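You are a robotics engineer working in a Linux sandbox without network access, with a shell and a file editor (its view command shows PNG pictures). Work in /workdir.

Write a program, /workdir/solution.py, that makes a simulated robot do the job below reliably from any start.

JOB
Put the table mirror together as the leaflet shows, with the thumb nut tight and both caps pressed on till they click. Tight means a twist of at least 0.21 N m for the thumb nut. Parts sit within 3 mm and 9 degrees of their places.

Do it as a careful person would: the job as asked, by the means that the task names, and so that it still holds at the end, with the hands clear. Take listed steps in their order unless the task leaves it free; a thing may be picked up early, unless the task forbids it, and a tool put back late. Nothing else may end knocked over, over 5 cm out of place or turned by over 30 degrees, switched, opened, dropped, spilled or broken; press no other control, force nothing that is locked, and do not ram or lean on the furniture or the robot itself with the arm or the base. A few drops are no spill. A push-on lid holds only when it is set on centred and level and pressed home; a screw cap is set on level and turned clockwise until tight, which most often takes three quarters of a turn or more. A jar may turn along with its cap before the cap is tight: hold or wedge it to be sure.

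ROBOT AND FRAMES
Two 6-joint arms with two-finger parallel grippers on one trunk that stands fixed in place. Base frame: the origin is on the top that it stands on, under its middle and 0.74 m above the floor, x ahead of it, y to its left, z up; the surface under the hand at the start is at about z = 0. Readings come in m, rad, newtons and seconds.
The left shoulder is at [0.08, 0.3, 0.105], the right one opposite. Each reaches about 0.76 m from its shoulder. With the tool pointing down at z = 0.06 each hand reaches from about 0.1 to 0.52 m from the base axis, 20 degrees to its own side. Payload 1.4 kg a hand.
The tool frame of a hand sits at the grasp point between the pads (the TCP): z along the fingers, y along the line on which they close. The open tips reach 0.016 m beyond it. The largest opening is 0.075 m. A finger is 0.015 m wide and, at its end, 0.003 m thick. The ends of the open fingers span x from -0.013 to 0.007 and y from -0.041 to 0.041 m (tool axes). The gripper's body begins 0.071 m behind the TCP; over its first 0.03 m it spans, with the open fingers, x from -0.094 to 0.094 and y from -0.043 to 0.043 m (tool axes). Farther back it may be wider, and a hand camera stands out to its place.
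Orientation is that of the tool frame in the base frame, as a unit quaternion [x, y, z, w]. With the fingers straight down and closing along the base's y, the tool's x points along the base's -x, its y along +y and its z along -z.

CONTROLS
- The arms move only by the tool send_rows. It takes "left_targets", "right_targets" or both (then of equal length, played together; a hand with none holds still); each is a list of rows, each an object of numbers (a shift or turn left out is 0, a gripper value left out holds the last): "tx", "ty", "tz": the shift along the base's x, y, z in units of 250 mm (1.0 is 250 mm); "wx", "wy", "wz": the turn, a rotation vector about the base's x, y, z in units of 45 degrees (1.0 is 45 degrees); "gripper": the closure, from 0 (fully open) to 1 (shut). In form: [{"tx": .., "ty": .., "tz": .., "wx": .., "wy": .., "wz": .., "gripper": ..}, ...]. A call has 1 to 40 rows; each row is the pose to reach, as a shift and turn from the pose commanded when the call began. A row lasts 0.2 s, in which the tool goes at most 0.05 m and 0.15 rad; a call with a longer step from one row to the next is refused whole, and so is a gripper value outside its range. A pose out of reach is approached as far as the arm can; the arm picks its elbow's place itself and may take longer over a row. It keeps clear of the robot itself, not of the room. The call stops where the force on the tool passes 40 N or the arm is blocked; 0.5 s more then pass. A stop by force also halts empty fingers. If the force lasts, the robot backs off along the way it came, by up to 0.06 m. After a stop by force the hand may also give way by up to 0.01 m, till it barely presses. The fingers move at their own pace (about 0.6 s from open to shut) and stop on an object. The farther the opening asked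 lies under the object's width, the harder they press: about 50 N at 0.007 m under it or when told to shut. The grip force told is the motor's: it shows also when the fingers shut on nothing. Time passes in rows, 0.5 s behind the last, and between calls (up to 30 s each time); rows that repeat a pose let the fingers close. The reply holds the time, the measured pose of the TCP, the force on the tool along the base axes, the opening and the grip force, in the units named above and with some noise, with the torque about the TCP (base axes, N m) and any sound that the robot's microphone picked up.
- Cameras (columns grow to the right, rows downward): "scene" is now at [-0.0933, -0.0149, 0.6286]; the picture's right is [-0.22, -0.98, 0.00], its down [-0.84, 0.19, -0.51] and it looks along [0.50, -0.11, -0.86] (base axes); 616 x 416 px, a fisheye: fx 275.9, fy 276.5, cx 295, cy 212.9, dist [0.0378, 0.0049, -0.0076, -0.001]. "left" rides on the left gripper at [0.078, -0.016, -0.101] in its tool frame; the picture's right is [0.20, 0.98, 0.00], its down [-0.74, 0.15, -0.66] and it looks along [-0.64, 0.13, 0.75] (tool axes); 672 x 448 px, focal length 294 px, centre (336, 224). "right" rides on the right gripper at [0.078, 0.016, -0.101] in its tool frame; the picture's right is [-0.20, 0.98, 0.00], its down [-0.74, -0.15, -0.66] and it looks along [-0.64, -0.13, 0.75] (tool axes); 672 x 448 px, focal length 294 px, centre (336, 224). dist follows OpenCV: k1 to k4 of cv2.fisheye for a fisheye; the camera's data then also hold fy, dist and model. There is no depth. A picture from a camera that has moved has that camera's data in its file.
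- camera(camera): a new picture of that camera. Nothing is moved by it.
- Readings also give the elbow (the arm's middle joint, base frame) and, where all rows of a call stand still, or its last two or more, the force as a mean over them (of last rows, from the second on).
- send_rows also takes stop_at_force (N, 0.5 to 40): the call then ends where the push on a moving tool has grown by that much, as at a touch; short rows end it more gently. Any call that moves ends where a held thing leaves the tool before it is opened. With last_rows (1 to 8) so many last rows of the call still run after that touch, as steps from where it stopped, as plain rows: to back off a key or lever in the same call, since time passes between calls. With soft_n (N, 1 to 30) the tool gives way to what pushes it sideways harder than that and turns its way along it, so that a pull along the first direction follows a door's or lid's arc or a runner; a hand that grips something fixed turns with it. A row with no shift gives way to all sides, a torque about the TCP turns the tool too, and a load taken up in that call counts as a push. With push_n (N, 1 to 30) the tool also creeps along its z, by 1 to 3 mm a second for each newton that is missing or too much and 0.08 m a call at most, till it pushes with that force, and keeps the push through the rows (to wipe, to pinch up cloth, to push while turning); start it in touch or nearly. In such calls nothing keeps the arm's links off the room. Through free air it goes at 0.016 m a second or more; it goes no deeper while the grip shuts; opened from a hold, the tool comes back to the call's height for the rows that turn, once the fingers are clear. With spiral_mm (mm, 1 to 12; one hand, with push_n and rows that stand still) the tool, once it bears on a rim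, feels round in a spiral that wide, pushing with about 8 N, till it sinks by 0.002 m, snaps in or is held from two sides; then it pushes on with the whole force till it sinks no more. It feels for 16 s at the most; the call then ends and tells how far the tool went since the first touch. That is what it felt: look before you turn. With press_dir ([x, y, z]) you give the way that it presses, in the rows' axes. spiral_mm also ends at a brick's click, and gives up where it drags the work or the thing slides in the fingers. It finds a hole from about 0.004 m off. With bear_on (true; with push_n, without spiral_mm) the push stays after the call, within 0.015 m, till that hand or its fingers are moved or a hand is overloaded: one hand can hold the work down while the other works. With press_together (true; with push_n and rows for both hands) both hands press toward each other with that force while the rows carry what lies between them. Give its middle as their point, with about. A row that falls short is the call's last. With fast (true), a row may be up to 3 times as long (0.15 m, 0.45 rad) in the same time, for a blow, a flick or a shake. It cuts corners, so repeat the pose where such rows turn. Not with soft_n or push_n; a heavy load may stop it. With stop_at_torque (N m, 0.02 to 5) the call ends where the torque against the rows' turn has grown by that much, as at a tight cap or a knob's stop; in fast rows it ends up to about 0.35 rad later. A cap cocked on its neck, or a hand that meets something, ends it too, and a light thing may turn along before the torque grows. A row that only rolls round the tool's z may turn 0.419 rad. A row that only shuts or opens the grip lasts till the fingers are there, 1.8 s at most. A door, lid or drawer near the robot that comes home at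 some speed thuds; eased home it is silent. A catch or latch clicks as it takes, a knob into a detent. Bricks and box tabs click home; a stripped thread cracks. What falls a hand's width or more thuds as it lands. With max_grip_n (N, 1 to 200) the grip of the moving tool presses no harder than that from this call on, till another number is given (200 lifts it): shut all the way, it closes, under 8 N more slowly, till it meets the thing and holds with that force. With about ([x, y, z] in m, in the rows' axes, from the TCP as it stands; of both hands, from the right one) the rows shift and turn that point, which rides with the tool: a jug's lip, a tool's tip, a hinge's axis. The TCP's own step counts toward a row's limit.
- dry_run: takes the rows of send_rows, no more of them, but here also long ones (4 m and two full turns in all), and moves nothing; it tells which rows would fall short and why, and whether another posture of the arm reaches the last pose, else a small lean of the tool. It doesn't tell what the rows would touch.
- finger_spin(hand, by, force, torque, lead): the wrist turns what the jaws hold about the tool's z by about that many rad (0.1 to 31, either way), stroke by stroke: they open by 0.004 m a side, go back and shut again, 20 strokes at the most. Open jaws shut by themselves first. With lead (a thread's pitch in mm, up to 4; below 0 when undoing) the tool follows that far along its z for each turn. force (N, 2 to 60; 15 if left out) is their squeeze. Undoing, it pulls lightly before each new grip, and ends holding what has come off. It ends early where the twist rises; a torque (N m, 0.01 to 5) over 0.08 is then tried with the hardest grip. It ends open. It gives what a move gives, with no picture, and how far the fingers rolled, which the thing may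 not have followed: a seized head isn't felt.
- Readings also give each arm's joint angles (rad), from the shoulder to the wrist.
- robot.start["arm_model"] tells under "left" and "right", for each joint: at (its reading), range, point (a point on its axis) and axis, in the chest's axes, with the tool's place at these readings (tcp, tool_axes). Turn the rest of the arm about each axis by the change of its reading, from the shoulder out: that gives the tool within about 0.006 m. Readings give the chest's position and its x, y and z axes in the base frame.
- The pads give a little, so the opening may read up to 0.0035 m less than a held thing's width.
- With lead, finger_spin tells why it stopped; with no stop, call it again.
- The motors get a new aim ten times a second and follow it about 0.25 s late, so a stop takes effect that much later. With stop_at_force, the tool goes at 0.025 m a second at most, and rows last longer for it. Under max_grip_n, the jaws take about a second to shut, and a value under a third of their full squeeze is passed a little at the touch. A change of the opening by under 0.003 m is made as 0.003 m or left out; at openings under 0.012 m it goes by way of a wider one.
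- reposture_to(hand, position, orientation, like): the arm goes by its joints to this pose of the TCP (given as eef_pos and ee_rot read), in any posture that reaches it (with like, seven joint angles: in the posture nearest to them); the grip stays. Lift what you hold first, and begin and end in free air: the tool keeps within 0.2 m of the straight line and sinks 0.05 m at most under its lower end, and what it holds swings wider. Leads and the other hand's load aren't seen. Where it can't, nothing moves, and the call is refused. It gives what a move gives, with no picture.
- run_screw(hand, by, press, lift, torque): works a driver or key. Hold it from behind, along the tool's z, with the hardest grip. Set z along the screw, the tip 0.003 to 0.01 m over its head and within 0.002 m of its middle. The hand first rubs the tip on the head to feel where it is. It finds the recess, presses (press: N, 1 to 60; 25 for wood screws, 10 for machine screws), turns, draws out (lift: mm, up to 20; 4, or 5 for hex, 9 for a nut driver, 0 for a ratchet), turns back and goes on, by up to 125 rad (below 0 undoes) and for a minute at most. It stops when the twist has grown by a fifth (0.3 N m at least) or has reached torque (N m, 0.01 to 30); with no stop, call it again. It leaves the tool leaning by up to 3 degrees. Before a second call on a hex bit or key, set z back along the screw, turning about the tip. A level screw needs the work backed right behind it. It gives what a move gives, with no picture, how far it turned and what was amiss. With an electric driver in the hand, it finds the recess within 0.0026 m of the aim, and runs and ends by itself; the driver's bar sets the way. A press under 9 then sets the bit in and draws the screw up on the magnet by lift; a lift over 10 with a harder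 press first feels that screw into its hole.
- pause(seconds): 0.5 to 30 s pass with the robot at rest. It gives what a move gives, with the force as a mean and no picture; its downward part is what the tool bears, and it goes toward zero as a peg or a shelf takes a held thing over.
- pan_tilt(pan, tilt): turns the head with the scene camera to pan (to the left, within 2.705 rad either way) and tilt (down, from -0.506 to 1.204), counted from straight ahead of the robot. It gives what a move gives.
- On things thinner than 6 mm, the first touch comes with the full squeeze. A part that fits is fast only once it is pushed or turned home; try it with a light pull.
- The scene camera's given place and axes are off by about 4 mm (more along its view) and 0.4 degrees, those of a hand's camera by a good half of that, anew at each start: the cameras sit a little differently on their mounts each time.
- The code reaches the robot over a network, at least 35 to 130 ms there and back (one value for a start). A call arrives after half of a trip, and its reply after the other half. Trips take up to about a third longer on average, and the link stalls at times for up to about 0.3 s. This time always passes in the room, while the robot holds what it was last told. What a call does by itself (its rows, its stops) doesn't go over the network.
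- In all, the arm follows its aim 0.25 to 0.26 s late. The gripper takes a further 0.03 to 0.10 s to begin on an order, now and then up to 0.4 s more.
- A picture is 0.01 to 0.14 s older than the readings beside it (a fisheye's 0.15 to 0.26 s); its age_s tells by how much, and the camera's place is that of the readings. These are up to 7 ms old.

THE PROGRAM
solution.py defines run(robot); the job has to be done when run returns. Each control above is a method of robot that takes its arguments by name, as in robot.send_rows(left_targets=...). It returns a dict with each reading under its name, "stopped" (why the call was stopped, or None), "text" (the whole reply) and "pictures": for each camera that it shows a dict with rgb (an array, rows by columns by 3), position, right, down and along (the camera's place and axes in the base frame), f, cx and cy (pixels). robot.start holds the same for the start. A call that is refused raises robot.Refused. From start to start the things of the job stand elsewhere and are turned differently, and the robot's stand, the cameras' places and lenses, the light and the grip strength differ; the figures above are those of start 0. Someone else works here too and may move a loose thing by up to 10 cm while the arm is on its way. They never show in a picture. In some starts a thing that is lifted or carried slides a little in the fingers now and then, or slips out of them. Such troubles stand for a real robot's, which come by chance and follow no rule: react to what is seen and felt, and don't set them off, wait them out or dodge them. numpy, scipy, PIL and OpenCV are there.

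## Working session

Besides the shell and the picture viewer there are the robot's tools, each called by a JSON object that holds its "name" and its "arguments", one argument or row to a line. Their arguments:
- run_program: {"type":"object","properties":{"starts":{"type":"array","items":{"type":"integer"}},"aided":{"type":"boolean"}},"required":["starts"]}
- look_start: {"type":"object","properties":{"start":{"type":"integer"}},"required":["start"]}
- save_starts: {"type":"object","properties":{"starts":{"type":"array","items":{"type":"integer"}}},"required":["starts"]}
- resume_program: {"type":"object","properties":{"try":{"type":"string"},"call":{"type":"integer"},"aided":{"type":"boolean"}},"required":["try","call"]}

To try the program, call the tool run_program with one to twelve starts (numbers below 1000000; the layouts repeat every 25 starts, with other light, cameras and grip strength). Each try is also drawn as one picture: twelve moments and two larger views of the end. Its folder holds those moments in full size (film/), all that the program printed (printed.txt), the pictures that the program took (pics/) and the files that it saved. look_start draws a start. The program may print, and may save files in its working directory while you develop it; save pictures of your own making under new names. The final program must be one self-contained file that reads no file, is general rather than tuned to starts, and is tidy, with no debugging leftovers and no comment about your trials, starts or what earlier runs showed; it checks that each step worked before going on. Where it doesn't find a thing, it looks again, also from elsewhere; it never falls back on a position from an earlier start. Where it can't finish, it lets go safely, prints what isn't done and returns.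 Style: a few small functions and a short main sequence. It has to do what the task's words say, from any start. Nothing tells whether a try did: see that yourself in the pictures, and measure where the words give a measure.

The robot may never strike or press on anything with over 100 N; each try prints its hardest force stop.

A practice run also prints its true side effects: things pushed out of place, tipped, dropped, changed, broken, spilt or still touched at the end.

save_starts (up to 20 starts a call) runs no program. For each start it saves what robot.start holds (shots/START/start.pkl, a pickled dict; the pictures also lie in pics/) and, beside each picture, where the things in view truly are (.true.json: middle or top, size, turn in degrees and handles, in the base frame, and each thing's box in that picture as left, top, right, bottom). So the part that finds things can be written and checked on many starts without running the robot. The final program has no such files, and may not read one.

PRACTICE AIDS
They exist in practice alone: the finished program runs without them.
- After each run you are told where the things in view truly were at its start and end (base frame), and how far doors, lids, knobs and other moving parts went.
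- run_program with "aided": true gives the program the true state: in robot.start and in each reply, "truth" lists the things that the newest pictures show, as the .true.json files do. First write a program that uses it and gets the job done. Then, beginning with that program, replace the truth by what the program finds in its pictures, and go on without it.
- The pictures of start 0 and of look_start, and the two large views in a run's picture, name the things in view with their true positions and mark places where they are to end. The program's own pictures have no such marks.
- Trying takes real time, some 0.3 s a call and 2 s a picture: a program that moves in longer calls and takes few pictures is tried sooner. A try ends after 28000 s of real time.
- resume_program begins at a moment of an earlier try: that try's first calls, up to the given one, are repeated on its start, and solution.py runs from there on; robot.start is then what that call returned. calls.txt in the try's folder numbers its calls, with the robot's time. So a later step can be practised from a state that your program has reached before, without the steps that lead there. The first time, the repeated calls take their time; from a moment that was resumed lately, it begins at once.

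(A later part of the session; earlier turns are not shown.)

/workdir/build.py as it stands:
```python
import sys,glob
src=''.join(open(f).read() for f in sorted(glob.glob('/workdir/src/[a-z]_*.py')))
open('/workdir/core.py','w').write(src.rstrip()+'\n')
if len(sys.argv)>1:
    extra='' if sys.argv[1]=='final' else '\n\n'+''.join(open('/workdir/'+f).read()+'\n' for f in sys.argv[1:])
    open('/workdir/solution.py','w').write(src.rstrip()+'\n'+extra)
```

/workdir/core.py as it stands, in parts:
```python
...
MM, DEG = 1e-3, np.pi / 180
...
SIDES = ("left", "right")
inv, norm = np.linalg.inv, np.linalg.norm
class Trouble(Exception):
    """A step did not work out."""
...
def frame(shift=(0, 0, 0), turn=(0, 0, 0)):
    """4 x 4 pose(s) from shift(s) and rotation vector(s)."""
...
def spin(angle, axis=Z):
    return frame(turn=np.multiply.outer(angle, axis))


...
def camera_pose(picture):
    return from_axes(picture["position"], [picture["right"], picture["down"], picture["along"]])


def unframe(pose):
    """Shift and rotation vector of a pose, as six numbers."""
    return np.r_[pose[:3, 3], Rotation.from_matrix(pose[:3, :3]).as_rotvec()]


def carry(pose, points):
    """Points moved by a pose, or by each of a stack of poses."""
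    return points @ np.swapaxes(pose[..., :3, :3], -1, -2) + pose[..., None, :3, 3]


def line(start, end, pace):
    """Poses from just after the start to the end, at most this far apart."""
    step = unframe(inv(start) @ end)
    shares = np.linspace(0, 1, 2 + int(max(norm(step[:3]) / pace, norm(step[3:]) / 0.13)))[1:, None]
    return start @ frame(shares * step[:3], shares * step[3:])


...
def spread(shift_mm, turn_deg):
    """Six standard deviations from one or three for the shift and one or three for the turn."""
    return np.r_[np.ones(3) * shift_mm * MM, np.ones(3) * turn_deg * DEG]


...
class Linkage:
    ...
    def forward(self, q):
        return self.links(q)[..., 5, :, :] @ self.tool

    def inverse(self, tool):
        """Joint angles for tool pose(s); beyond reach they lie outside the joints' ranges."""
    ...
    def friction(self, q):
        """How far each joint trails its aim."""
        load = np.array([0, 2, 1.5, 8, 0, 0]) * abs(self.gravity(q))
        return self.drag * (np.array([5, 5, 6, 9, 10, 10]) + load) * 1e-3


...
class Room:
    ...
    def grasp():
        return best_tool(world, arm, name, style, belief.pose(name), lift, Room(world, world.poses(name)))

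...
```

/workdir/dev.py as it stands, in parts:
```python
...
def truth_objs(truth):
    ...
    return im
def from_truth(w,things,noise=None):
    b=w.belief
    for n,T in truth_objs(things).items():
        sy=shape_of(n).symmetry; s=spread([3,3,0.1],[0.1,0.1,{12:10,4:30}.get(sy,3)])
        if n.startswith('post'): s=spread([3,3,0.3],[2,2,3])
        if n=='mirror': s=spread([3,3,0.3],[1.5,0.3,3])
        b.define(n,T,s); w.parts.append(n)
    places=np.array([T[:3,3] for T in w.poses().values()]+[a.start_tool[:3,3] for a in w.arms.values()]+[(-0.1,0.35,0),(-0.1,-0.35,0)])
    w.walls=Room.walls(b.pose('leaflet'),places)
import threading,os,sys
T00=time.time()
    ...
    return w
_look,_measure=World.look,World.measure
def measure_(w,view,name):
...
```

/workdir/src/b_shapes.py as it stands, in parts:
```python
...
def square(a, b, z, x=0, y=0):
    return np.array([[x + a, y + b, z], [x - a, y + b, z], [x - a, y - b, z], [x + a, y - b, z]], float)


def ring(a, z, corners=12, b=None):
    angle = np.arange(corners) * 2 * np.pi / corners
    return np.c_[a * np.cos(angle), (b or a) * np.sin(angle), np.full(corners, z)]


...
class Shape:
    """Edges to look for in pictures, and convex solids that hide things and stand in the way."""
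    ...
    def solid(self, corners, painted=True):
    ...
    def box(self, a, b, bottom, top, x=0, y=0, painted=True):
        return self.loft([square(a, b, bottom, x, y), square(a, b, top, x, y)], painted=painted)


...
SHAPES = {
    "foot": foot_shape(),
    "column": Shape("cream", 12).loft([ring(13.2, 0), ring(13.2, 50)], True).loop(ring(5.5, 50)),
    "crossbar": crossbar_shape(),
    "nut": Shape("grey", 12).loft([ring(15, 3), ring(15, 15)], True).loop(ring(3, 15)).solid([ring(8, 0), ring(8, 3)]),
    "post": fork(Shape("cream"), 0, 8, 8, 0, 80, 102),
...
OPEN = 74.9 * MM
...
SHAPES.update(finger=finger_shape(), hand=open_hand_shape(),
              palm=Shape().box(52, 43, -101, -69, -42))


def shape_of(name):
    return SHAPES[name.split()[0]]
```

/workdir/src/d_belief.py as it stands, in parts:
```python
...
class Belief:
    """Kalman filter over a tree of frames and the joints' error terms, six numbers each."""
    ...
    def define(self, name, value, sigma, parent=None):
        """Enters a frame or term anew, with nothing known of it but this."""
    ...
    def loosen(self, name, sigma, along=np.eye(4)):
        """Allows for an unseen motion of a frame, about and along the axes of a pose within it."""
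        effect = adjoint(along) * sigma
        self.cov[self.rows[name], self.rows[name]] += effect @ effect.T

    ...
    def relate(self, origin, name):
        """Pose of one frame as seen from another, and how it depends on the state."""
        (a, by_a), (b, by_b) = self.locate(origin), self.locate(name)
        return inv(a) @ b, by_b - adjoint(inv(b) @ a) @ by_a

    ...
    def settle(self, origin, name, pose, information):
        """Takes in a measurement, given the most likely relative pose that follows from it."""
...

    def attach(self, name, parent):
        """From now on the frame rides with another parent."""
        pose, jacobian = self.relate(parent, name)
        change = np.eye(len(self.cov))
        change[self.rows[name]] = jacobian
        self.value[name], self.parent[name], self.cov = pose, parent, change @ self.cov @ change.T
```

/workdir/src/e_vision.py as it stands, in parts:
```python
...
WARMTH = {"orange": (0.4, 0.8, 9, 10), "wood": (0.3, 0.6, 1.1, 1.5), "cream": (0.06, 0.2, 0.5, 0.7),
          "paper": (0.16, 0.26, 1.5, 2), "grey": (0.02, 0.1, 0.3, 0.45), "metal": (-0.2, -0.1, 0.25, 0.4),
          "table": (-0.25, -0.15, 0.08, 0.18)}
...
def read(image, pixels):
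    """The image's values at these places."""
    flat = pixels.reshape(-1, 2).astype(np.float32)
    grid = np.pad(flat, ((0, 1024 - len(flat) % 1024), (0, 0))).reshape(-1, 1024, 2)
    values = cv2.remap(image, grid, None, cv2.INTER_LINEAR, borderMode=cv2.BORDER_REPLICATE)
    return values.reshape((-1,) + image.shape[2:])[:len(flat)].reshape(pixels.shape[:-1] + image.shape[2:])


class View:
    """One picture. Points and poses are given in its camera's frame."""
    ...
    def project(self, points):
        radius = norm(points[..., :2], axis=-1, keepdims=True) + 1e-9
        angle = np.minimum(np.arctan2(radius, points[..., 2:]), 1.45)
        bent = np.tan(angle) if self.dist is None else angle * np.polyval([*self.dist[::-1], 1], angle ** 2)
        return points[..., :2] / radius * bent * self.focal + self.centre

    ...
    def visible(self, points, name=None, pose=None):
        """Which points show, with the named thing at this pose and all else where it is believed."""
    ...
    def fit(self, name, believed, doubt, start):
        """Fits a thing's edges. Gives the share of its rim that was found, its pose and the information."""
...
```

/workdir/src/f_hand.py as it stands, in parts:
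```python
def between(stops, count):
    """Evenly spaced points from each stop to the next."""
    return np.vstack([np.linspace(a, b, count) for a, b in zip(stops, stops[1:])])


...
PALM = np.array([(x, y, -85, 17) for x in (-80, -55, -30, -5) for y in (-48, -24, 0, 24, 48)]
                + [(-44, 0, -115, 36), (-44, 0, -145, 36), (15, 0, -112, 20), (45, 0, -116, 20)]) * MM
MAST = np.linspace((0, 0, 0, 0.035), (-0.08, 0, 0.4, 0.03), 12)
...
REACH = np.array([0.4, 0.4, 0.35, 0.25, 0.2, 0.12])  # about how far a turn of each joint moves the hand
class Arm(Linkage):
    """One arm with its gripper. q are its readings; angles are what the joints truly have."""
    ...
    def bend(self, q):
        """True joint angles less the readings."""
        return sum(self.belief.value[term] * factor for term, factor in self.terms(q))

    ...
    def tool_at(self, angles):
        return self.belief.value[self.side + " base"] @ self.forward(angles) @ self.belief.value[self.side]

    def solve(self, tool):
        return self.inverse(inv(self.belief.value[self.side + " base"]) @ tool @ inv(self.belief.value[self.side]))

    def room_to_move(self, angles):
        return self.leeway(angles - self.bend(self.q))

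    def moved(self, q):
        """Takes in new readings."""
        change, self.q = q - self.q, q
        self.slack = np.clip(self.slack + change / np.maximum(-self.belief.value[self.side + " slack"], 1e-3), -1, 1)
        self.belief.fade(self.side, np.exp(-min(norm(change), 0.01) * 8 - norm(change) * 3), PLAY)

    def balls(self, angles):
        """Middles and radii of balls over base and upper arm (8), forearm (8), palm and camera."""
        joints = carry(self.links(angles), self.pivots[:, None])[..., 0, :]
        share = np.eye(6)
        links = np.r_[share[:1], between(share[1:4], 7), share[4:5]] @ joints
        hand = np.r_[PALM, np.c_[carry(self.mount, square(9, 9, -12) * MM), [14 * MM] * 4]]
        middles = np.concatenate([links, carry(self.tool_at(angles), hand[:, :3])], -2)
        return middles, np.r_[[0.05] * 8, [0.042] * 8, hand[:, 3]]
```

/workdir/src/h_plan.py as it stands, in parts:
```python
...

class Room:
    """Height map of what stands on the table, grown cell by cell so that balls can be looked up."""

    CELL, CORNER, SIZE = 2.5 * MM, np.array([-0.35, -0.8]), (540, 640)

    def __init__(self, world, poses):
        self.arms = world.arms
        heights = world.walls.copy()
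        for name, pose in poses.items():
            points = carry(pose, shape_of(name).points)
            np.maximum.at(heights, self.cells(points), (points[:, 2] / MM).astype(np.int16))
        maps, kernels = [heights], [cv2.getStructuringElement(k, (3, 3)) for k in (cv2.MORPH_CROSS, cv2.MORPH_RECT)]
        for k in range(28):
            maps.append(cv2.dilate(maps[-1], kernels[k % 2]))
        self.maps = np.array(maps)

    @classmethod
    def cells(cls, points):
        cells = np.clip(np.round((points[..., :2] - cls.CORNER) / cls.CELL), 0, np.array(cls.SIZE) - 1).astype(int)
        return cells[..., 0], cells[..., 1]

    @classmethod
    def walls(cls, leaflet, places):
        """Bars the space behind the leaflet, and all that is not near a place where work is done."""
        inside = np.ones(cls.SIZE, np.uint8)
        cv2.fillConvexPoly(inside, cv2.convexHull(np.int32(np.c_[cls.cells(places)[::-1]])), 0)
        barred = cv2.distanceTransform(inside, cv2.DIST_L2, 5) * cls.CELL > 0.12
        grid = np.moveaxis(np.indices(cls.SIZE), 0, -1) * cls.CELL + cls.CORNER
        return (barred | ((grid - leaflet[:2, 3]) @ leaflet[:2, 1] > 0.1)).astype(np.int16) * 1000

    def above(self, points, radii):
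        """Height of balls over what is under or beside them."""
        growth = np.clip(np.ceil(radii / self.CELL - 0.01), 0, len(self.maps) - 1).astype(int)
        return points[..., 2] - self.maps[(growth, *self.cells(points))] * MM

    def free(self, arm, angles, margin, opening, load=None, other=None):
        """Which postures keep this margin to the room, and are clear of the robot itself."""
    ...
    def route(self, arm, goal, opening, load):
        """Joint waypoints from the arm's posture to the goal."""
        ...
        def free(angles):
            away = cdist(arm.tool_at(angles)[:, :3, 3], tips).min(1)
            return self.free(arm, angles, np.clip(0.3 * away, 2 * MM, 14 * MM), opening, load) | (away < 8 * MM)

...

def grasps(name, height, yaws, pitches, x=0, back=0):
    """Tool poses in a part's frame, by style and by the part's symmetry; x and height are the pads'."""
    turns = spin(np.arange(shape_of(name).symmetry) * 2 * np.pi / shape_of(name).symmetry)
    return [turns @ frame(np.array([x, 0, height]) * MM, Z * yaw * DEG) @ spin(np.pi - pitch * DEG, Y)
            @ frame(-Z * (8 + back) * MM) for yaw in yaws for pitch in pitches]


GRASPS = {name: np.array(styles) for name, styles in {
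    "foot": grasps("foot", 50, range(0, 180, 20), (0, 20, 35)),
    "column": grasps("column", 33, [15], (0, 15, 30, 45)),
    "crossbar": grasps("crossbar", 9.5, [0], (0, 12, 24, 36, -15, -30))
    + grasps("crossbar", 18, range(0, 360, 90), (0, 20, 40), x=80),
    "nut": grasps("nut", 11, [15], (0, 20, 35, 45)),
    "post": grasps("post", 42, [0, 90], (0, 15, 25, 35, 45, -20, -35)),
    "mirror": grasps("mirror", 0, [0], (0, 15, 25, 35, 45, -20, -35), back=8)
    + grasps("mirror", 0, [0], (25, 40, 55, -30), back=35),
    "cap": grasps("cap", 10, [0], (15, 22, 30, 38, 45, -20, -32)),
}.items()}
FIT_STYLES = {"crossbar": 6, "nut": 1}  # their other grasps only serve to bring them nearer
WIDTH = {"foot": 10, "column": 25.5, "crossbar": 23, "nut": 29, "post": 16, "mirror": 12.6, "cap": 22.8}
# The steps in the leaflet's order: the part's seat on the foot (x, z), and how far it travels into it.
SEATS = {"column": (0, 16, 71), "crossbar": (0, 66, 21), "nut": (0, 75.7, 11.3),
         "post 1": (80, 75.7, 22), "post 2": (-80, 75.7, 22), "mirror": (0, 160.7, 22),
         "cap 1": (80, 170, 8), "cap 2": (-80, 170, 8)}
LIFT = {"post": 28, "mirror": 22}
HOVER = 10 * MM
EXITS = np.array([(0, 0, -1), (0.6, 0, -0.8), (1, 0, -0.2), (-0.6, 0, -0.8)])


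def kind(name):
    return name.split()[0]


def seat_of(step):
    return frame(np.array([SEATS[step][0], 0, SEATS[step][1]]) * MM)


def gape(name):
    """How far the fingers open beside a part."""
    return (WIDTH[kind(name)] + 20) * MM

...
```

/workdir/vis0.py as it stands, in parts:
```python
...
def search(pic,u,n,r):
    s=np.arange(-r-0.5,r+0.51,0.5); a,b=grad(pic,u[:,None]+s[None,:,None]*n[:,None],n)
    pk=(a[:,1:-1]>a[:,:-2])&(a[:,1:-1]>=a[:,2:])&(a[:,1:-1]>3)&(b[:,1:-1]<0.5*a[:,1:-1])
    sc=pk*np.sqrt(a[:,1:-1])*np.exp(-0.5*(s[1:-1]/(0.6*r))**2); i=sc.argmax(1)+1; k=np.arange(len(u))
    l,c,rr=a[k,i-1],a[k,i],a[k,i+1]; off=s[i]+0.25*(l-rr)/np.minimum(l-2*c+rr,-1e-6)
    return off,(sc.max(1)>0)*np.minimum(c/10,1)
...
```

```bash
cd /workdir && cp -r src src_v1 && python - <<'E'
import re
def sub(f,a,b):
    s=open(f).read(); assert s.count(a)==1,(f,a,s.count(a)); open(f,'w').write(s.replace(a,b))
# shapes
sub('src/b_shapes.py','''              palm=Shape().box(52, 43, -101, -69, -42))


def shape_of(name):
    return SHAPES[name.split()[0]]
''','''              palm=Shape().box(52, 43, -101, -69, -42),
              stand=Shape().box(37, 105, 0, 20, 57, 297).box(37, 105, 0, 20, 57, -297).solid([ring(56, 0), ring(56, 20)]))


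def kind(name):
    return name.split()[0]


def shape_of(name):
    return SHAPES[kind(name)]


def turns(name):
    """The turns about its upright axis that leave a thing looking the same."""
    return spin(np.arange(shape_of(name).symmetry) * 2 * np.pi / shape_of(name).symmetry)


def turned_like(pose, model, name):
    """The pose, turned as nearly like the model as the thing's symmetry allows."""
    (cosine, sine), step = (inv(pose) @ model)[:2, 0], 2 * np.pi / shape_of(name).symmetry
    yaw = np.arctan2(sine, cosine)
    return pose @ spin(yaw if step < 1 else np.round(yaw / step) * step)
''')
sub('src/e_vision.py','"paper": (0.16, 0.26, 1.5, 2)','"paper": (0.19, 0.28, 1.5, 2)')
sub('src/f_hand.py','''        joints = carry(self.links(angles), self.pivots[:, None])[..., 0, :]
        share = np.eye(6)
        links = np.r_[share[:1], between(share[1:4], 7), share[4:5]] @ joints
        hand = np.r_[PALM, np.c_[carry(self.mount, square(9, 9, -12) * MM), [14 * MM] * 4]]
        middles = np.concatenate([links, carry(self.tool_at(angles), hand[:, :3])], -2)
        return middles, np.r_[[0.05] * 8, [0.042] * 8, hand[:, 3]]
''','''        links, share = self.links(angles), np.eye(6)
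        limbs = np.r_[share[:1], between(share[1:4], 7), share[4:5]] @ carry(links, self.pivots[:, None])[..., 0, :]
        motor = carry(links[..., 3, :, :], self.pivots[4:5] + 0.07 * X)
        hand = np.r_[PALM, np.c_[carry(self.mount, square(9, 9, -12) * MM), [14 * MM] * 4]]
        middles = np.concatenate([limbs, motor, carry(self.tool_at(angles), hand[:, :3])], -2)
        return middles, np.r_[[0.05] * 8, [0.042] * 8, 0.035, hand[:, 3]]
''')
sub('src/f_hand.py','forearm (8), palm and camera','forearm (8), wrist, palm and camera')
sub('src/d_belief.py','''    def attach(self, name, parent):''','''    def lineage(self, name):
        """A frame and all those that it rides on."""
        return [] if name is None else [name] + self.lineage(self.parent[name])

    def swap(self, one, other):
        for table in (self.value, self.parent, self.rows):
            table[one], table[other] = table[other], table[one]

    def attach(self, name, parent):''')
E
cat > src/g_world.py <<'E'
# ---------------------------------------------------------------- the world

LOOSE = ("foot", "crossbar", "column", "cap 1", "cap 2", "nut")
FIXED = ("leaflet", "rack", "holder")
STORED = {"post 1": ("holder", frame([0.033, 0, 0.008])), "post 2": ("holder", frame([-0.033, 0, 0.008])),
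          "mirror": ("rack", frame(Z * 0.08))}
WIDTH = {"foot": 10, "column": 25.5, "crossbar": 23, "nut": 29, "post": 16, "mirror": 12.6, "cap": 22.8}
PARK = np.array([0, -0.6, 1.75, 1.45, np.pi / 2, 0])


class World:
    """The robot with all that it knows of the room."""

    def __init__(self, robot):
        self.robot, self.belief, self.tints = robot, Belief(), {}
        self.arms = {side: Arm(robot.start, side, self.belief) for side in SIDES}
        self.missing, self.unsure, self.decoys = set(LOOSE + FIXED), set(), []
        self.places = [arm.start_tool[:3, 3] for arm in self.arms.values()] + [(-0.1, 0.35, 0), (-0.1, -0.35, 0)]
        self.done, self.clicks = [], 0
        self.belief.define("head", frame(), spread(0, 0))
        self.belief.define("scene camera", frame(), spread([4, 4, 6], 0.5), "head")
        for name in self.missing:
            self.belief.define(name, frame(), spread(0, 0))
        for name, (stand, pose) in STORED.items():
            self.belief.define(name, pose, spread([0.7, 0.5, 0.3], [1.5, 1.5 * (stand == "holder"), 1]), stand)

    def poses(self, *without):
        """Where all things are that have been found."""
        return {name: self.belief.pose(name) for name in (*FIXED, *LOOSE, *STORED)
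                if name not in without and self.missing.isdisjoint(self.belief.lineage(name))}

    def holder(self):
        return next((arm for arm in self.arms.values() if arm.held), None)

    def unsettle(self, name, size):
        """Allows for a thing to have slid by about so many millimetres, in the ways that it can."""
        parent = self.belief.parent[name]
        if parent in self.arms:
            pads = inv(self.belief.value[name]) @ frame(Z * 8 * MM)
            self.belief.loosen(name, size * spread([1, 0.05, 1], [0.2, 2, 0.2]), pads)
        else:
            self.belief.loosen(name, size * (spread([0.3, 0.3, 0.8], 0.5) if parent else spread([1, 1, 0], [0, 0, 1.5])))

    def lose(self, name):
        self.belief.define(name, self.belief.pose(name), spread(0, 0))
        self.missing.add(name)
        self.unsure.discard(name)

    # ------------------------------------------------------------ seeing

    def view(self, camera, picture=None):
        """Makes a picture ready for measuring, with all that may hide a thing in it."""
        picture = picture or self.robot.camera(camera=camera)["pictures"][camera]
        belief, view = self.belief, View(camera + " camera", picture)
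        told = camera_pose(picture)
        if camera == "scene" and norm(unframe(inv(told) @ belief.value["head"])) > 2e-3:
            belief.define("head", told, spread(1, 0.15))
        self.arrange(view)
        if camera not in self.tints:
            table = np.mgrid[0.1:0.55:0.01, -0.35:0.35:0.01, 0:1].reshape(3, -1).T
            table = carry(inv(view.pose), table)
            self.tints[camera] = np.percentile(read(view.warmth, view.project(table[view.visible(table)])), 30)
        view.warmth -= self.tints[camera]
        return view

    def arrange(self, view, posture=None):
        """Tells a view where everything is; with a posture, as its own arm would see it from there."""
        own = self.arms.get(kind(view.camera))
        view.pose = self.belief.pose(view.camera) if posture is None else own.tool_at(posture) @ own.mount
        back = inv(view.pose)
        view.things = {name: back @ pose for name, pose in {**self.poses(), "stand": frame()}.items()}
        view.balls = np.c_[carry(back, MAST[:, :3]), MAST[:, 3]]
        for side, arm in self.arms.items():
            angles = posture if arm is own and posture is not None else arm.angles()
            tool = view.things["palm " + side] = back @ arm.tool_at(angles)
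            for k, flip in enumerate((np.eye(4), np.diag([1.0, -1, 1, 1]))):
                view.things[f"finger {side} {k}"] = tool @ flip @ frame(Y * arm.opening / 2)
            middles, radii = arm.balls(angles)
            view.balls = np.r_[view.balls, np.c_[carry(back, middles), radii][:14 if arm is own else None]]

    def measure(self, view, name):
        """Fits one thing. Gives whether it was found, or None where too little of it should show."""
        believed, doubt = self.belief.relate(view.camera, name)[0], self.belief.doubt(view.camera, name)
        swing = np.sqrt(doubt[5, 5])
        fits = [view.fit(name, believed, doubt, believed @ spin(k * swing))
                for k in ((0, -1, 1) if swing > 6 * DEG else (0,))]
        fits = [fit for fit in fits if fit]
        if not fits:
            return None
        share, pose, information, count = max(fits, key=lambda fit: fit[0])
        self.last = share, count, pose, believed
        if share > 0.62 + 3 / count:
            self.belief.settle(view.camera, name, pose, information)
            self.arrange(view)
            return True
        return False if count > 25 else None

    def measure_all(self, view):
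        """Measures the things that are near enough, the most telling first."""
        distance = {name: norm(view.things[name][:3, 3]) for name in self.poses("leaflet")}
        names = [name for name in distance if distance[name] < max(0.4, 1.6 * view.pose[2, 3])]
        names.sort(key=lambda name: -len(shape_of(name).paint) / distance[name] ** 2)
        return {name: self.measure(view, name) for name in names}

    def seek(self, view, name):
        """Measures a thing that is not quite where it was believed to be."""
        for size in (3, 9):
            for other in set(self.belief.lineage(name)) & {name, *LOOSE}:
                self.unsettle(other, size)
            found = self.measure(view, name)
            if found is not False:
                return found
        return False

    def look(self, arm, *needed):
        """Measures with a hand's camera. Gives for each thing whether it was found; some must not be absent."""
        view = self.view(arm.side)
        seen = self.measure_all(view)
        for name in needed:
            if seen.get(name) is False:
                seen[name] = self.seek(view, name)
            if seen.get(name) is False:
                if name != arm.held:
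                    self.unsure.add(self.belief.lineage(name)[-1])
                raise Trouble(f"the {name} is not where it should be")
        return seen

    # ------------------------------------------------------------ moving

    def take(self, reply):
        """Takes in the readings of a reply."""
        self.clicks += bool(re.search(r"heard:.*(snap|click)", reply["text"]))
        for side, arm in self.arms.items():
            tool = arm.forward(np.array(reply[side + "_joint angles"])[arm.used])
            tool[:3, 3] = reply[side + "_eef_pos"]
            arm.moved(arm.inverse(tool))
            arm.opening = reply[side + "_grip_width"]
        return reply

    def follow(self, arm, path, opening=None, press=False, **options):
        """Leads an arm through true joint angles, aiming ahead of each joint by its friction."""
        anchor = arm.angles() + arm.pressed
        path, headings = np.r_[[anchor], path], [arm.heading]
        for angles in path[1:]:
            turned = (abs(angles - anchor) > 5e-4) | ((angles - anchor) * headings[-1] > 0)
            headings.append(np.where(turned, np.sign(angles - anchor), headings[-1]))
            anchor = np.where(turned, angles, anchor)
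        slack = self.belief.value[arm.side + " slack"]
        aims = path - arm.bend(path) + slack * (arm.slack - headings) + arm.friction(path) * headings
        reply = self.send(arm, arm.forward(np.clip(aims, *(arm.limits + [0.004, -0.004]).T)), opening, options)
        if not (press or arm.pressed.any() or reply["stopped"]) and abs(path - path[0]).max() < 0.2:
            overshoot = (arm.angles() - path[-1]) * headings[-1] * (headings[-1] * arm.heading < 0)
            arm.drag *= 1 - np.clip(0.2 * overshoot / arm.friction(path[-1]), -0.2, 0.2)
        far = abs(np.diff(path, axis=0)).sum(0) > 0.02
        arm.heading, arm.slack = headings[-1], np.where(far, headings[-1], arm.slack)
        arm.pressed = (path[-1] - arm.angles()) * press
        if reply["stopped"]:
            arm.heading, arm.pressed = np.zeros(6), np.zeros(6)
        if arm.held and arm.opening < 0.4 * WIDTH[kind(arm.held)] * MM:
            name, arm.held = arm.held, None
            self.lose(name)
            raise Trouble(f"the {name} has slipped out of the fingers")
        if reply["stopped"] and not options:
            raise Trouble(f"the {arm.side} arm was stopped")
        return reply

    def send(self, arm, aims, opening, options):
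        """Sends rows through these poses, the first of which is the one now commanded."""
        poses = [aims[0]]
        for aim in aims[1:]:
            poses += list(line(poses[-1], aim, 0.045))
        poses += poses[-1:] * 2
        for first in range(0, len(poses) - 1, 40):
            origin, rows = poses[first], []
            for pose in poses[first + 1:first + 41]:
                row = np.r_[(pose - origin)[:3, 3] / 0.25, unframe(pose @ inv(origin))[3:] / (45 * DEG)]
                rows.append(dict(zip(("tx", "ty", "tz", "wx", "wy", "wz"), row.tolist())))
            if opening is not None:
                rows[0]["gripper"] = float(np.clip(1 - opening / OPEN, 0, 1))
            reply = self.take(self.robot.send_rows(**{arm.side + "_targets": rows}, **options))
            if reply["stopped"]:
                break
        return reply

    def grip(self, arm, opening):
        row = {"gripper": float(np.clip(1 - opening / OPEN, 0, 1))}
        self.take(self.robot.send_rows(**{arm.side + "_targets": [row] * 3}))

    def glide(self, arm, goal, pace=0.015, **options):
        """Moves the tool straight to a true pose."""
        path = arm.solve(line(arm.tool_at(arm.angles() + arm.pressed), goal, pace))
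        if arm.room_to_move(path).min() < 0.01:
            raise Trouble(f"the {arm.side} arm is at the end of its reach")
        return self.follow(arm, path, **options)

    def travel(self, arm, goal, opening=None):
        """Takes an arm round all obstacles to these joint angles."""
        load = arm.held and carry(self.belief.value[arm.held], shape_of(arm.held).points[::12])
        widths = {arm.opening, opening or arm.opening}
        stops = [arm.angles()] + Room(self, self.poses(arm.held)).route(arm, goal, list(widths), load)
        path = []
        for a, b in zip(stops, stops[1:]):
            path += list(np.linspace(a, b, int(norm((b - a) * REACH) / 0.03) + 2)[1:]) + [b]
        if arm.held:
            self.unsettle(arm.held, 3)
        self.follow(arm, path, opening)

    def rise(self, arm, height):
        """Lifts the tool straight up, or draws it back along itself where it can go no higher."""
        tool = self.belief.pose(arm.side)
        goals = frame(Z * height) @ tool, tool @ frame(-Z * height)
        self.glide(arm, goals[int(arm.room_to_move(arm.solve(goals[0])) < 0.02)])

    def park(self, *arms):
        for arm in arms or self.arms.values():
            if norm(arm.angles() - PARK) > 0.1:
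                try:
                    self.travel(arm, PARK, None if arm.held else OPEN)
                except Trouble:
                    self.rise(arm, 0.03)
                    self.travel(arm, PARK, None if arm.held else OPEN)


E
python - <<'E'
s=open('/workdir/src/h_plan.py').read()
head=s[:s.index('def grasps(')]
head=head.replace('''        heights = world.walls.copy()
        for name, pose in poses.items():
''','''        heights = self.walls(world) * np.int16(1000)
        for name, pose in {**poses, "stand": frame()}.items():
''')
a=head.index('    @classmethod\n    def walls'); b=head.index('    def above')
head=head[:a]+'''    @classmethod
    def walls(cls, world):
        """Bars the space behind the leaflet, and all that is not near a place where a thing has been."""
        outside = np.ones(cls.SIZE, np.uint8)
        cv2.fillConvexPoly(outside, cv2.convexHull(np.int32(np.c_[cls.cells(np.array(world.places))[::-1]])), 0)
        grid = np.moveaxis(np.indices(cls.SIZE), 0, -1) * cls.CELL + cls.CORNER
        return (cv2.distanceTransform(outside, cv2.DIST_L2, 5) * cls.CELL > 0.15) | behind_leaflet(world, grid)

'''+head[b:]
head=head.replace('''class Room:''','''def behind_leaflet(world, points):
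    leaflet = world.belief.pose("leaflet")
    return ((points[..., :2] - leaflet[:2, 3]) @ leaflet[:2, 1] > 0.115) & ("leaflet" not in world.missing)


class Room:''')
open('/workdir/src/h_plan.py','w').write(head+'''def grasps(name, height, yaws, pitches, x=0, back=0):
    """Tool poses in a part's frame, by style and by the part's symmetry; x and height are the pads'."""
    return [turns(name) @ frame(np.array([x, 0, height]) * MM, Z * yaw * DEG) @ spin(np.pi - pitch * DEG, Y)
            @ frame(-Z * (8 + back) * MM) for yaw in yaws for pitch in pitches]


GRASPS = {name: np.array(styles) for name, styles in {
    "foot": grasps("foot", 50, range(0, 180, 20), (0, 20, 35)),
    "column": grasps("column", 33, [15], (0, 15, 30, 45)),
    "crossbar": grasps("crossbar", 9.5, [0], (0, 12, -15)) + grasps("crossbar", 11, [0], (24, 36, -30))
    + grasps("crossbar", 18, range(0, 360, 90), (0, 20, 40), x=80),
    "nut": grasps("nut", 11, [15], (0, 20)) + grasps("nut", 12.5, [15], (35, 45)),
    "post": grasps("post", 42, [0, 90], (0, 15, 25, 35, 45, -20, -35)),
    "mirror": grasps("mirror", 0, [0], (0, 15, 25, 35, 45, -20, -35), back=8)
    + grasps("mirror", 0, [0], (25, 40, 55, -30), back=35),
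    "cap": grasps("cap", 12, [0], (15, 22, 30, -20, -32)) + grasps("cap", 13, [0], (38, 45)),
}.items()}
FIT_STYLES = {"crossbar": 6, "nut": 1}  # their other grasps only serve to bring them nearer
# The steps in the leaflet's order: what the part sits on, its seat there (x, z), and its way into the seat.
SEATS = {"column": ("foot", 0, 16, 71), "crossbar": ("foot", 0, 66, 21), "nut": ("foot", 0, 75.7, 11.3),
         "post 1": ("crossbar", 80, 9.7, 22), "post 2": ("crossbar", -80, 9.7, 22), "mirror": ("crossbar", 0, 95.5, 22),
         "cap 1": ("post 1", 0, 94, 8), "cap 2": ("post 2", 0, 94, 8)}
DEPTH = {"holder": 18, "rack": 12}
HOVER = 10 * MM
RELAY = 3  # the effort of setting a part down on the way and taking it anew


def seat_on_parent(step):
    return frame(np.array([SEATS[step][1], 0, SEATS[step][2]]) * MM)


def seat_on_foot(step):
    return frame() if step == "foot" else seat_on_foot(SEATS[step][0]) @ seat_on_parent(step)


def seat(world, step):
    """Where a part belongs now. The mirror goes between the tops of the posts, however these lean."""
    if step == "mirror":
        a, b = ((world.belief.pose(post) @ frame(Z * 0.102))[:3, 3] for post in ("post 1", "post 2"))
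        return frame((a + b) / 2 - Z * 0.0162, Z * np.arctan2(a[1] - b[1], a[0] - b[0]))
    return world.belief.pose(SEATS[step][0]) @ seat_on_parent(step)


def lift_for(world, name):
    """How far a part must rise to be clear of what it stands on or in."""
    parent = world.belief.parent[name]
    return (0 if parent is None else DEPTH.get(parent) or SEATS[name][3]) * MM + HOVER


def gape(name):
    """How far the fingers open beside a part."""
    return (WIDTH[kind(name)] + 20) * MM


def effort(arm, tools, lift, room=None, name=None):
    """How awkward it is to hold the tool at these poses and straight above; infinite where it can't be."""
    low, high = arm.solve(tools), arm.solve(frame(Z * lift) @ tools)
    leeway = np.minimum(arm.room_to_move(low), arm.room_to_move(high))
    cost = np.where(leeway > 0.05, 0.08 / np.clip(leeway - 0.03, 0.01, 0.4), np.inf)
    cost += 1.5 * norm(tools[..., :2, 3] - arm.pivots[0, :2], axis=-1) + 0.3 * (1 + tools[..., 2, 2])
    cost += 0.3 * (tools[..., 2, 0] > 0.1)
    for margin, penalty in ((0, np.inf), (3 * MM, 1)) if room else ():
        fine, openings = np.isfinite(cost), (WIDTH[kind(name)] * MM, gape(name))
        if fine.any():
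            cost[fine] += np.where(room.free(arm, low[fine], margin, openings, other=PARK)
                                   & room.free(arm, high[fine], margin, openings[0], other=PARK), 0, penalty)
    return cost


def efforts(world, name, poses, lift, room=None):
    """Effort of holding a part at these poses, by arm and style of grasp."""
    tools = poses[..., None, None, :, :] @ GRASPS[kind(name)]
    cost = np.stack([effort(arm, tools, lift, room, name).min(-1) for arm in world.arms.values()], -2)
    cost[..., FIT_STYLES.get(name, 99):] += 0.5
    return cost


def seat_efforts(world, step, seats, room=None):
    cost = efforts(world, step, seats, SEATS[step][3] * MM + HOVER, room)
    cost[..., FIT_STYLES.get(step, 99):] = np.inf
    return cost


def pick_efforts(world, name, poses):
    """Effort of taking a part from where it is, among things at these poses."""
    room = Room(world, {other: pose for other, pose in poses.items() if other != name})
    return efforts(world, name, poses[name], lift_for(world, name), room)


def least(costs):
    return costs.min((-1, -2))


def step_effort(step, picks, seats):
    """Effort of a whole step. Posts and mirror can't be set down on the way."""
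    direct = least(picks + seats)
    return direct if step in STORED else np.minimum(direct, least(picks) + least(seats) + RELAY)


def spots(world, name, room, yaws):
    """Poses on a grid in which a part would stand on free table."""
    places = np.mgrid[0.1:0.5:0.025, -0.35:0.36:0.025, 0:1].reshape(3, -1).T
    places = frame(places[:, None], np.outer(yaws, Z) * DEG).reshape(-1, 4, 4)
    points = carry(places, shape_of(name).points[::12]) * [1, 1, 0]
    bases = [arm.pivots[0] * [1, 1, 0] for arm in world.arms.values()]
    apart = cdist(points.reshape(-1, 3), bases).reshape(len(places), -1).min(1) > 0.11
    return places[apart & (room.above(points, np.array(0.015)) >= 0).all(1)]


def plan_effort(world, site):
    """Effort of all steps with the foot at this site, as the table fills and empties."""
    poses = world.poses()
    start, total = pick_efforts(world, "foot", poses), 0
    if not np.allclose(site, poses["foot"]):
        total += least(start + pick_efforts(world, "foot", {**poses, "foot": site}))
    poses["foot"], remaining = site, list(SEATS)
    for step in SEATS:
        if np.isfinite(total):
            seats = seat_efforts(world, step, site @ seat_on_foot(step), Room(world, poses))
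            total += min(step_effort(step, pick_efforts(world, name, poses), seats)
                         for name in remaining if kind(name) == kind(step))
            poses[step] = site @ seat_on_foot(step)
            remaining.remove(step)
    return total


def choose_site(world):
    """Where the foot should stand so that every step is within easy reach."""
    raise NotImplementedError


''')
E
```

```text
(no output)
```

```bash
cd /workdir && python - <<'E'
s=open('src/h_plan.py').read()
s=s[:s.index('def efforts(')]+'''def efforts(world, name, poses, lift, room=None, stride=1):
    """Effort of holding a part at these poses, by arm and style of grasp."""
    tools = poses[..., None, None, :, :] @ GRASPS[kind(name)][:, ::stride]
    cost = np.stack([effort(arm, tools, lift, room, name).min(-1) for arm in world.arms.values()], -2)
    cost[..., FIT_STYLES.get(name, 99):] += 0.5
    return cost


def seat_efforts(world, step, seats, room=None):
    """The same for putting a part on its seat; a cap must then be held across the mirror."""
    cost = efforts(world, step, seats, SEATS[step][3] * MM + HOVER, room, 1 + (kind(step) == "cap"))
    cost[..., FIT_STYLES.get(step, 99):] = np.inf
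    return cost


def pick_efforts(world, name, poses):
    """The same for taking a part from among things at these poses."""
    room = Room(world, {other: pose for other, pose in poses.items() if other != name})
    return efforts(world, name, poses[name], lift_for(world, name), room)


def least(costs):
    return costs.min((-1, -2))


def step_effort(step, picks, seats):
    """Effort of a whole step. Posts and mirror can't be set down on the way."""
    direct = least(picks + seats)
    return direct if step in STORED else np.minimum(direct, least(picks) + least(seats) + RELAY)


def spots(world, name, room, yaws):
    """Poses on a grid in which a part would stand on free table."""
    places = np.mgrid[0.1:0.5:0.02, -0.36:0.37:0.02, 0:1].reshape(3, -1).T
    places = frame(places[:, None], np.outer(yaws, Z) * DEG).reshape(-1, 4, 4)
    points = carry(places, shape_of(name).hull) * [1, 1, 0]
    points = np.concatenate([points * share + places[:, None, :3, 3] * (1 - share) for share in (1, 0.6, 0.2)], 1)
    bases = [arm.pivots[0] * [1, 1, 0] for arm in world.arms.values()]
    apart = cdist(points.reshape(-1, 3), bases).reshape(len(places), -1).min(1) > 0.11
    return places[apart & (room.above(points, np.array(0.015)) >= 0).all(1)]


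def site_effort(world, site, picks):
    """Effort of all steps with the foot at this site, taking the finished mirror apart in thought."""
    start = world.poses()
    poses, total = {**start, "foot": site, **{step: site @ seat_on_foot(step) for step in SEATS}}, 0
    room = Room(world, poses)
    if not all(room.free(arm, PARK[None], 15 * MM, OPEN, other=PARK) for arm in world.arms.values()):
        return np.inf
    for step in reversed(SEATS):
        if np.isfinite(total):
            poses[step] = start[step]
            seats = seat_efforts(world, step, site @ seat_on_foot(step), Room(world, poses))
            total += step_effort(step, pick_efforts(world, step, poses), seats)
    if np.isfinite(total) and not np.allclose(site[:2, 3], start["foot"][:2, 3]):
        total += least(picks["foot"] + pick_efforts(world, "foot", poses))
    return total


def choose_site(world):
    """Where the foot should stand so that every step is within easy reach."""
    poses = world.poses()
    picks = {name: pick_efforts(world, name, poses) for name in ("foot", *SEATS)}
    sites = np.r_[poses["foot"] @ turns("foot"), spots(world, "foot", Room(world, world.poses("foot")), range(0, 360, 15))]
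    costs = np.r_[-1, -1, np.zeros(len(sites) - 2)]
    for step in sorted(SEATS, key=lambda step: step not in STORED):
        live = np.isfinite(costs)
        if live.any():
            costs[live] += step_effort(step, picks[step], seat_efforts(world, step, sites[live] @ seat_on_foot(step)))
    ranked = []
    while np.isfinite(costs.min()) and len(ranked) < 80 and np.isfinite([cost for cost, _ in ranked]).sum() < 6:
        k = costs.argmin()
        ranked.append((site_effort(world, sites[k], picks), k))
        costs[norm((sites - sites[k])[:, :2] @ [0.06, 0, 0, 1], axis=1) < 0.03] += 0.5
        costs[k] = np.inf
    if not ranked or np.isinf(min(ranked)[0]):
        raise Trouble("no place on the table suits all steps")
    return sites[min(ranked)[1]]


'''
open('src/h_plan.py','w').write(s)
E
rm src/i_skills.py; python build.py
cat > layouts.py <<'E'
import json,glob,gzip,pickle,numpy as np
out={}
for s in range(25):
    th=[]
    for c in('scene','left','right'): th+=json.load(open(f'shots/{s}/pics/000_{c}.true.json'))['things']
    for f in glob.glob(f'runs/*_start{s}/survey.pkl'):
        for x in pickle.load(gzip.open(f))['shots']: th+=x['truth'] or []
    u=[]
    for t in th:
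        if not any(t['name']==v['name'] and np.linalg.norm(np.subtract(t['centre'],v['centre']))<0.02 for v in u): u.append(t)
    out[s]=u; print(s,len(u),end=' | ')
json.dump(out,open('layouts.json','w'))
E
python layouts.py
cat > t_site.py <<'E'
import sys,json
from core import *
exec(open('dev.py').read())
L=json.load(open('layouts.json'))
for s in eval(sys.argv[1]):
    st=pickle.load(open(f'shots/{s}/start.pkl','rb'))
    class R: start=st
    th=L[str(s)]
    names=[t['name'] for t in th]
    if 'leaflet' not in names: th.append(dict(name='leaflet',centre=[0.61,-0.1,0],yaw=-90))
    if 'thumb nut' not in names: th.append(dict(name='nut',centre=[0.45,-0.35,0],yaw=0))
    if names.count('post cap')<2: th.append(dict(name='cap',centre=[0.48,-0.2,0],yaw=0))
    w=World(R); from_truth(w,th); t=time.time(); poses=w.poses()
    picks={n:pick_efforts(w,n,poses) for n in ('foot',*SEATS)}
    try: site=choose_site(w)
    except Trouble as e: print(s,e,{n:round(least(p),1) for n,p in picks.items()}); continue
    out=[]; t=time.time()-t; poses['foot']=site
    for step in SEATS:
        pk=pick_efforts(w,step,poses); se=seat_efforts(w,step,site@seat_on_foot(step),Room(w,poses)); c=se+pk; a,k=np.unravel_index(c.argmin(),c.shape); G=GRASPS[kind(step)][k,0]
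        out.append(f"{step[:3]} {'LR'[a]}{np.degrees(np.arcsin(-G[2,0])):.0f} {pk[a,k]:.1f}+{se[a,k]:.1f}" if np.isfinite(c.min()) else f"{step[:3]} relay {least(pk):.1f}+{least(se):.1f}")
        poses[step]=site@seat_on_foot(step)
    print(s,f'{t:.0f}s',site[:2,3],f'{unframe(site)[5]/DEG:.0f}','stay' if np.allclose(site[:2,3],w.belief.pose('foot')[:2,3]) else 'move','|'.join(out),flush=True)
E
python - <<'E'
s=open('/workdir/dev.py').read()
a=s.index('def from_truth'); b=s.index('import threading')
s=s[:a]+'''def from_truth(w,things,noise=None):
    b=w.belief
    for n,T in truth_objs(things).items():
        if n in STORED: continue
        sy=shape_of(n).symmetry; s=spread([3,3,0.1],[0.1,0.1,{12:10,4:30}.get(sy,3)])
        b.define(n,T,s); w.missing.discard(n); w.places.append(T[:3,3])
'''+s[b:]
a=s.index('_look,_measure=')
s=s[:a]
open('/workdir/dev.py','w').write(s)
E
(timeout 500 python t_site.py "range(0,25,2)" > /tmp/s0.txt 2>&1 &) ; timeout 500 python t_site.py "range(1,25,2)" > /tmp/s1.txt 2>&1; sleep 15; sort -n /tmp/s0.txt /tmp/s1.txt
```

```text
0 10 | 1 10 | 2 10 | 3 10 | 4 10 | 5 10 | 6 10 | 7 10 | 8 10 | 9 9 | 10 10 | 11 10 | 12 10 | 13 10 | 14 10 | 15 10 | 16 9 | 17 10 | 18 10 | 19 10 | 20 10 | 21 9 | 22 10 | 23 9 | 24 10 | 0 10s [ 0.12 -0.08] 75 move col R15 0.7+0.6|cro R12 0.7+0.5|nut R0 0.8+0.7|pos L25 0.8+0.7|pos L25 0.7+0.9|mir R35 1.0+0.6|cap R30 0.9+1.7|cap R30 0.7+1.8
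1 12s [ 0.14 -0.06] -135 move col R15 0.7+0.6|cro R12 1.0+0.6|nut R0 0.7+0.7|pos R25 0.8+0.6|pos L25 0.6+0.7|mir R35 0.9+0.6|cap relay 0.7+1.9|cap R30 0.9+1.7
2 9s [0.16 0.  ] -135 move col R15 0.7+0.7|cro L-15 0.8+1.1|nut R0 0.7+0.8|pos L25 0.7+0.8|pos L15 0.7+0.7|mir R40 1.1+0.7|cap R38 0.8+1.7|cap R30 1.0+1.8
3 8s [ 0.2  -0.08] -105 move col R15 0.6+0.6|cro R12 0.5+0.6|nut R0 2.1+0.7|pos R25 0.8+0.6|pos L25 0.6+0.8|mir R40 0.9+0.6|cap R38 0.6+1.6|cap R30 0.6+1.7
4 6s [0.14 0.02] -135 move col R15 0.7+0.7|cro L-15 0.8+1.1|nut R0 0.6+0.9|pos L25 0.8+0.8|pos L25 0.7+0.6|mir R35 1.0+0.7|cap R45 0.8+1.7|cap R30 1.0+1.9
5 7s [0.12 0.04] -75 move col L15 0.9+0.6|cro L12 0.5+0.6|nut R0 0.8+0.9|pos L25 0.8+0.7|pos L25 0.8+0.5|mir R35 1.0+0.8|cap R38 0.7+1.7|cap L38 0.6+1.6
6 9s [ 0.14 -0.02] -120 move col L15 0.6+0.7|cro R12 0.8+0.6|nut R0 0.5+0.8|pos L25 0.7+0.8|pos L25 0.7+0.6|mir R40 1.1+0.7|cap R38 1.0+1.6|cap R30 1.0+1.8
7 6s [ 0.14 -0.02] 105 move col R15 0.6+0.7|cro L12 0.5+0.7|nut R0 0.5+0.8|pos L25 0.8+0.6|pos L25 0.8+0.8|mir R35 1.1+0.7|cap L30 0.8+1.6|cap R-32 0.8+2.5
8 8s [ 0.2  -0.06] -120 move col R15 0.5+0.6|cro L24 0.6+0.8|nut R0 0.6+0.8|pos R25 1.0+0.5|pos L25 0.8+0.7|mir R25 1.0+0.7|cap R38 1.0+1.6|cap R30 0.6+1.8
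9 8s [ 0.16 -0.06] 60 move col R15 0.7+0.6|cro L24 0.6+0.8|nut R0 0.8+0.7|pos L25 0.8+0.7|pos L35 0.8+0.9|mir R35 1.0+0.6|cap R30 0.5+1.7|cap R30 0.9+1.7
10 6s [ 0.2  -0.06] -135 move col L15 0.4+0.8|cro L-15 0.8+1.2|nut R0 0.9+0.8|pos R25 1.0+0.6|pos L25 0.7+0.8|mir R25 0.9+0.7|cap R38 0.5+1.6|cap R22 0.8+1.9
11 8s [0.14 0.04] 90 move col L15 0.8+0.6|cro relay 0.9+0.6|nut L0 1.0+0.8|pos L25 0.8+0.6|pos L25 0.8+0.7|mir R25 0.9+0.8|cap L45 0.9+1.6|cap R30 0.7+1.7
12 no place on the table suits all steps {'foot': np.float64(0.8), 'column': np.float64(0.6), 'crossbar': np.float64(0.8), 'nut': np.float64(inf), 'post 1': np.float64(0.7), 'post 2': np.float64(0.6), 'mirror': np.float64(1.1), 'cap 1': np.float64(0.8), 'cap 2': np.float64(0.7)}
13 8s [ 0.1  -0.08] -105 move col R15 0.7+0.6|cro R12 0.5+0.5|nut R0 0.8+0.7|pos L25 0.7+0.9|pos L25 0.6+0.7|mir R45 1.1+0.6|cap R38 1.0+1.7|cap R30 1.0+1.7
14 no place on the table suits all steps {'foot': np.float64(0.7), 'column': np.float64(0.6), 'crossbar': np.float64(0.7), 'nut': np.float64(0.9), 'post 1': np.float64(0.8), 'post 2': np.float64(0.7), 'mirror': np.float64(1.1), 'cap 1': np.float64(0.7), 'cap 2': np.float64(inf)}
15 8s [ 0.35 -0.19] 56 stay col R15 1.0+0.7|cro R24 0.9+0.7|nut R0 0.8+0.8|pos R45 0.8+0.9|pos R25 0.8+0.6|mir R35 1.0+0.7|cap R30 1.0+1.8|cap R45 0.7+1.7
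16 9s [ 0.28 -0.2 ] -165 move col R15 0.7+0.6|cro relay 0.9+0.6|nut R0 0.8+0.7|pos R25 0.7+0.6|pos R25 0.7+0.7|mir R40 1.0+0.6|cap R45 0.9+1.6|cap R30 0.8+1.7
17 10s [ 0.14 -0.08] 75 move col L30 0.7+0.8|cro L12 0.6+0.8|nut relay 1.5+0.7|pos L25 0.7+0.7|pos L25 0.6+1.0|mir R45 1.1+0.6|cap R30 0.7+1.7|cap R30 0.7+1.8
18 9s [ 0.12 -0.04] -105 move col R15 0.6+0.6|cro relay 0.9+0.6|nut R0 0.7+0.8|pos R25 0.9+0.5|pos L25 0.6+0.6|mir L45 1.2+0.8|cap R30 1.1+1.6|cap L38 1.0+1.7
19 9s [ 0.12 -0.04] 90 move col R15 0.7+0.6|cro L24 0.6+0.7|nut relay 1.5+0.8|pos L25 0.7+0.6|pos L25 0.6+0.9|mir R40 1.1+0.6|cap L30 1.1+1.7|cap R45 0.8+1.6
20 9s [0.12 0.06] -90 move col L15 0.6+0.6|cro L12 0.9+0.6|nut L0 1.3+0.7|pos L25 0.8+0.7|pos L15 0.8+0.7|mir R25 1.0+0.8|cap R30 0.7+1.7|cap R30 0.6+1.9
21 7s [0.14 0.02] -120 move col R15 0.9+0.7|cro L12 0.5+0.7|nut R0 0.8+0.9|pos L25 0.8+0.8|pos L25 0.8+0.6|mir R25 1.0+0.8|cap R38 0.7+1.6|cap R30 0.9+1.9
22 8s [ 0.12 -0.06] -90 move col R15 0.7+0.6|cro L12 0.5+0.8|nut R0 0.8+0.7|pos R15 0.7+0.7|pos L15 0.6+0.7|mir R35 0.9+0.6|cap R45 0.8+1.6|cap R30 0.7+1.7
23 8s [ 0.12 -0.06] -105 move col R15 0.8+0.6|cro L12 0.7+0.8|nut R0 0.5+0.7|pos L25 0.8+0.9|pos L25 0.8+0.7|mir R25 1.0+0.7|cap R45 0.8+1.5|cap R30 0.6+1.7
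24 7s [ 0.12 -0.04] -105 move col L15 0.7+0.7|cro R12 0.5+0.6|nut R0 0.8+0.8|pos R25 1.0+0.5|pos L25 0.6+0.6|mir R40 1.1+0.6|cap R30 0.7+1.6|cap R30 0.7+1.8
```

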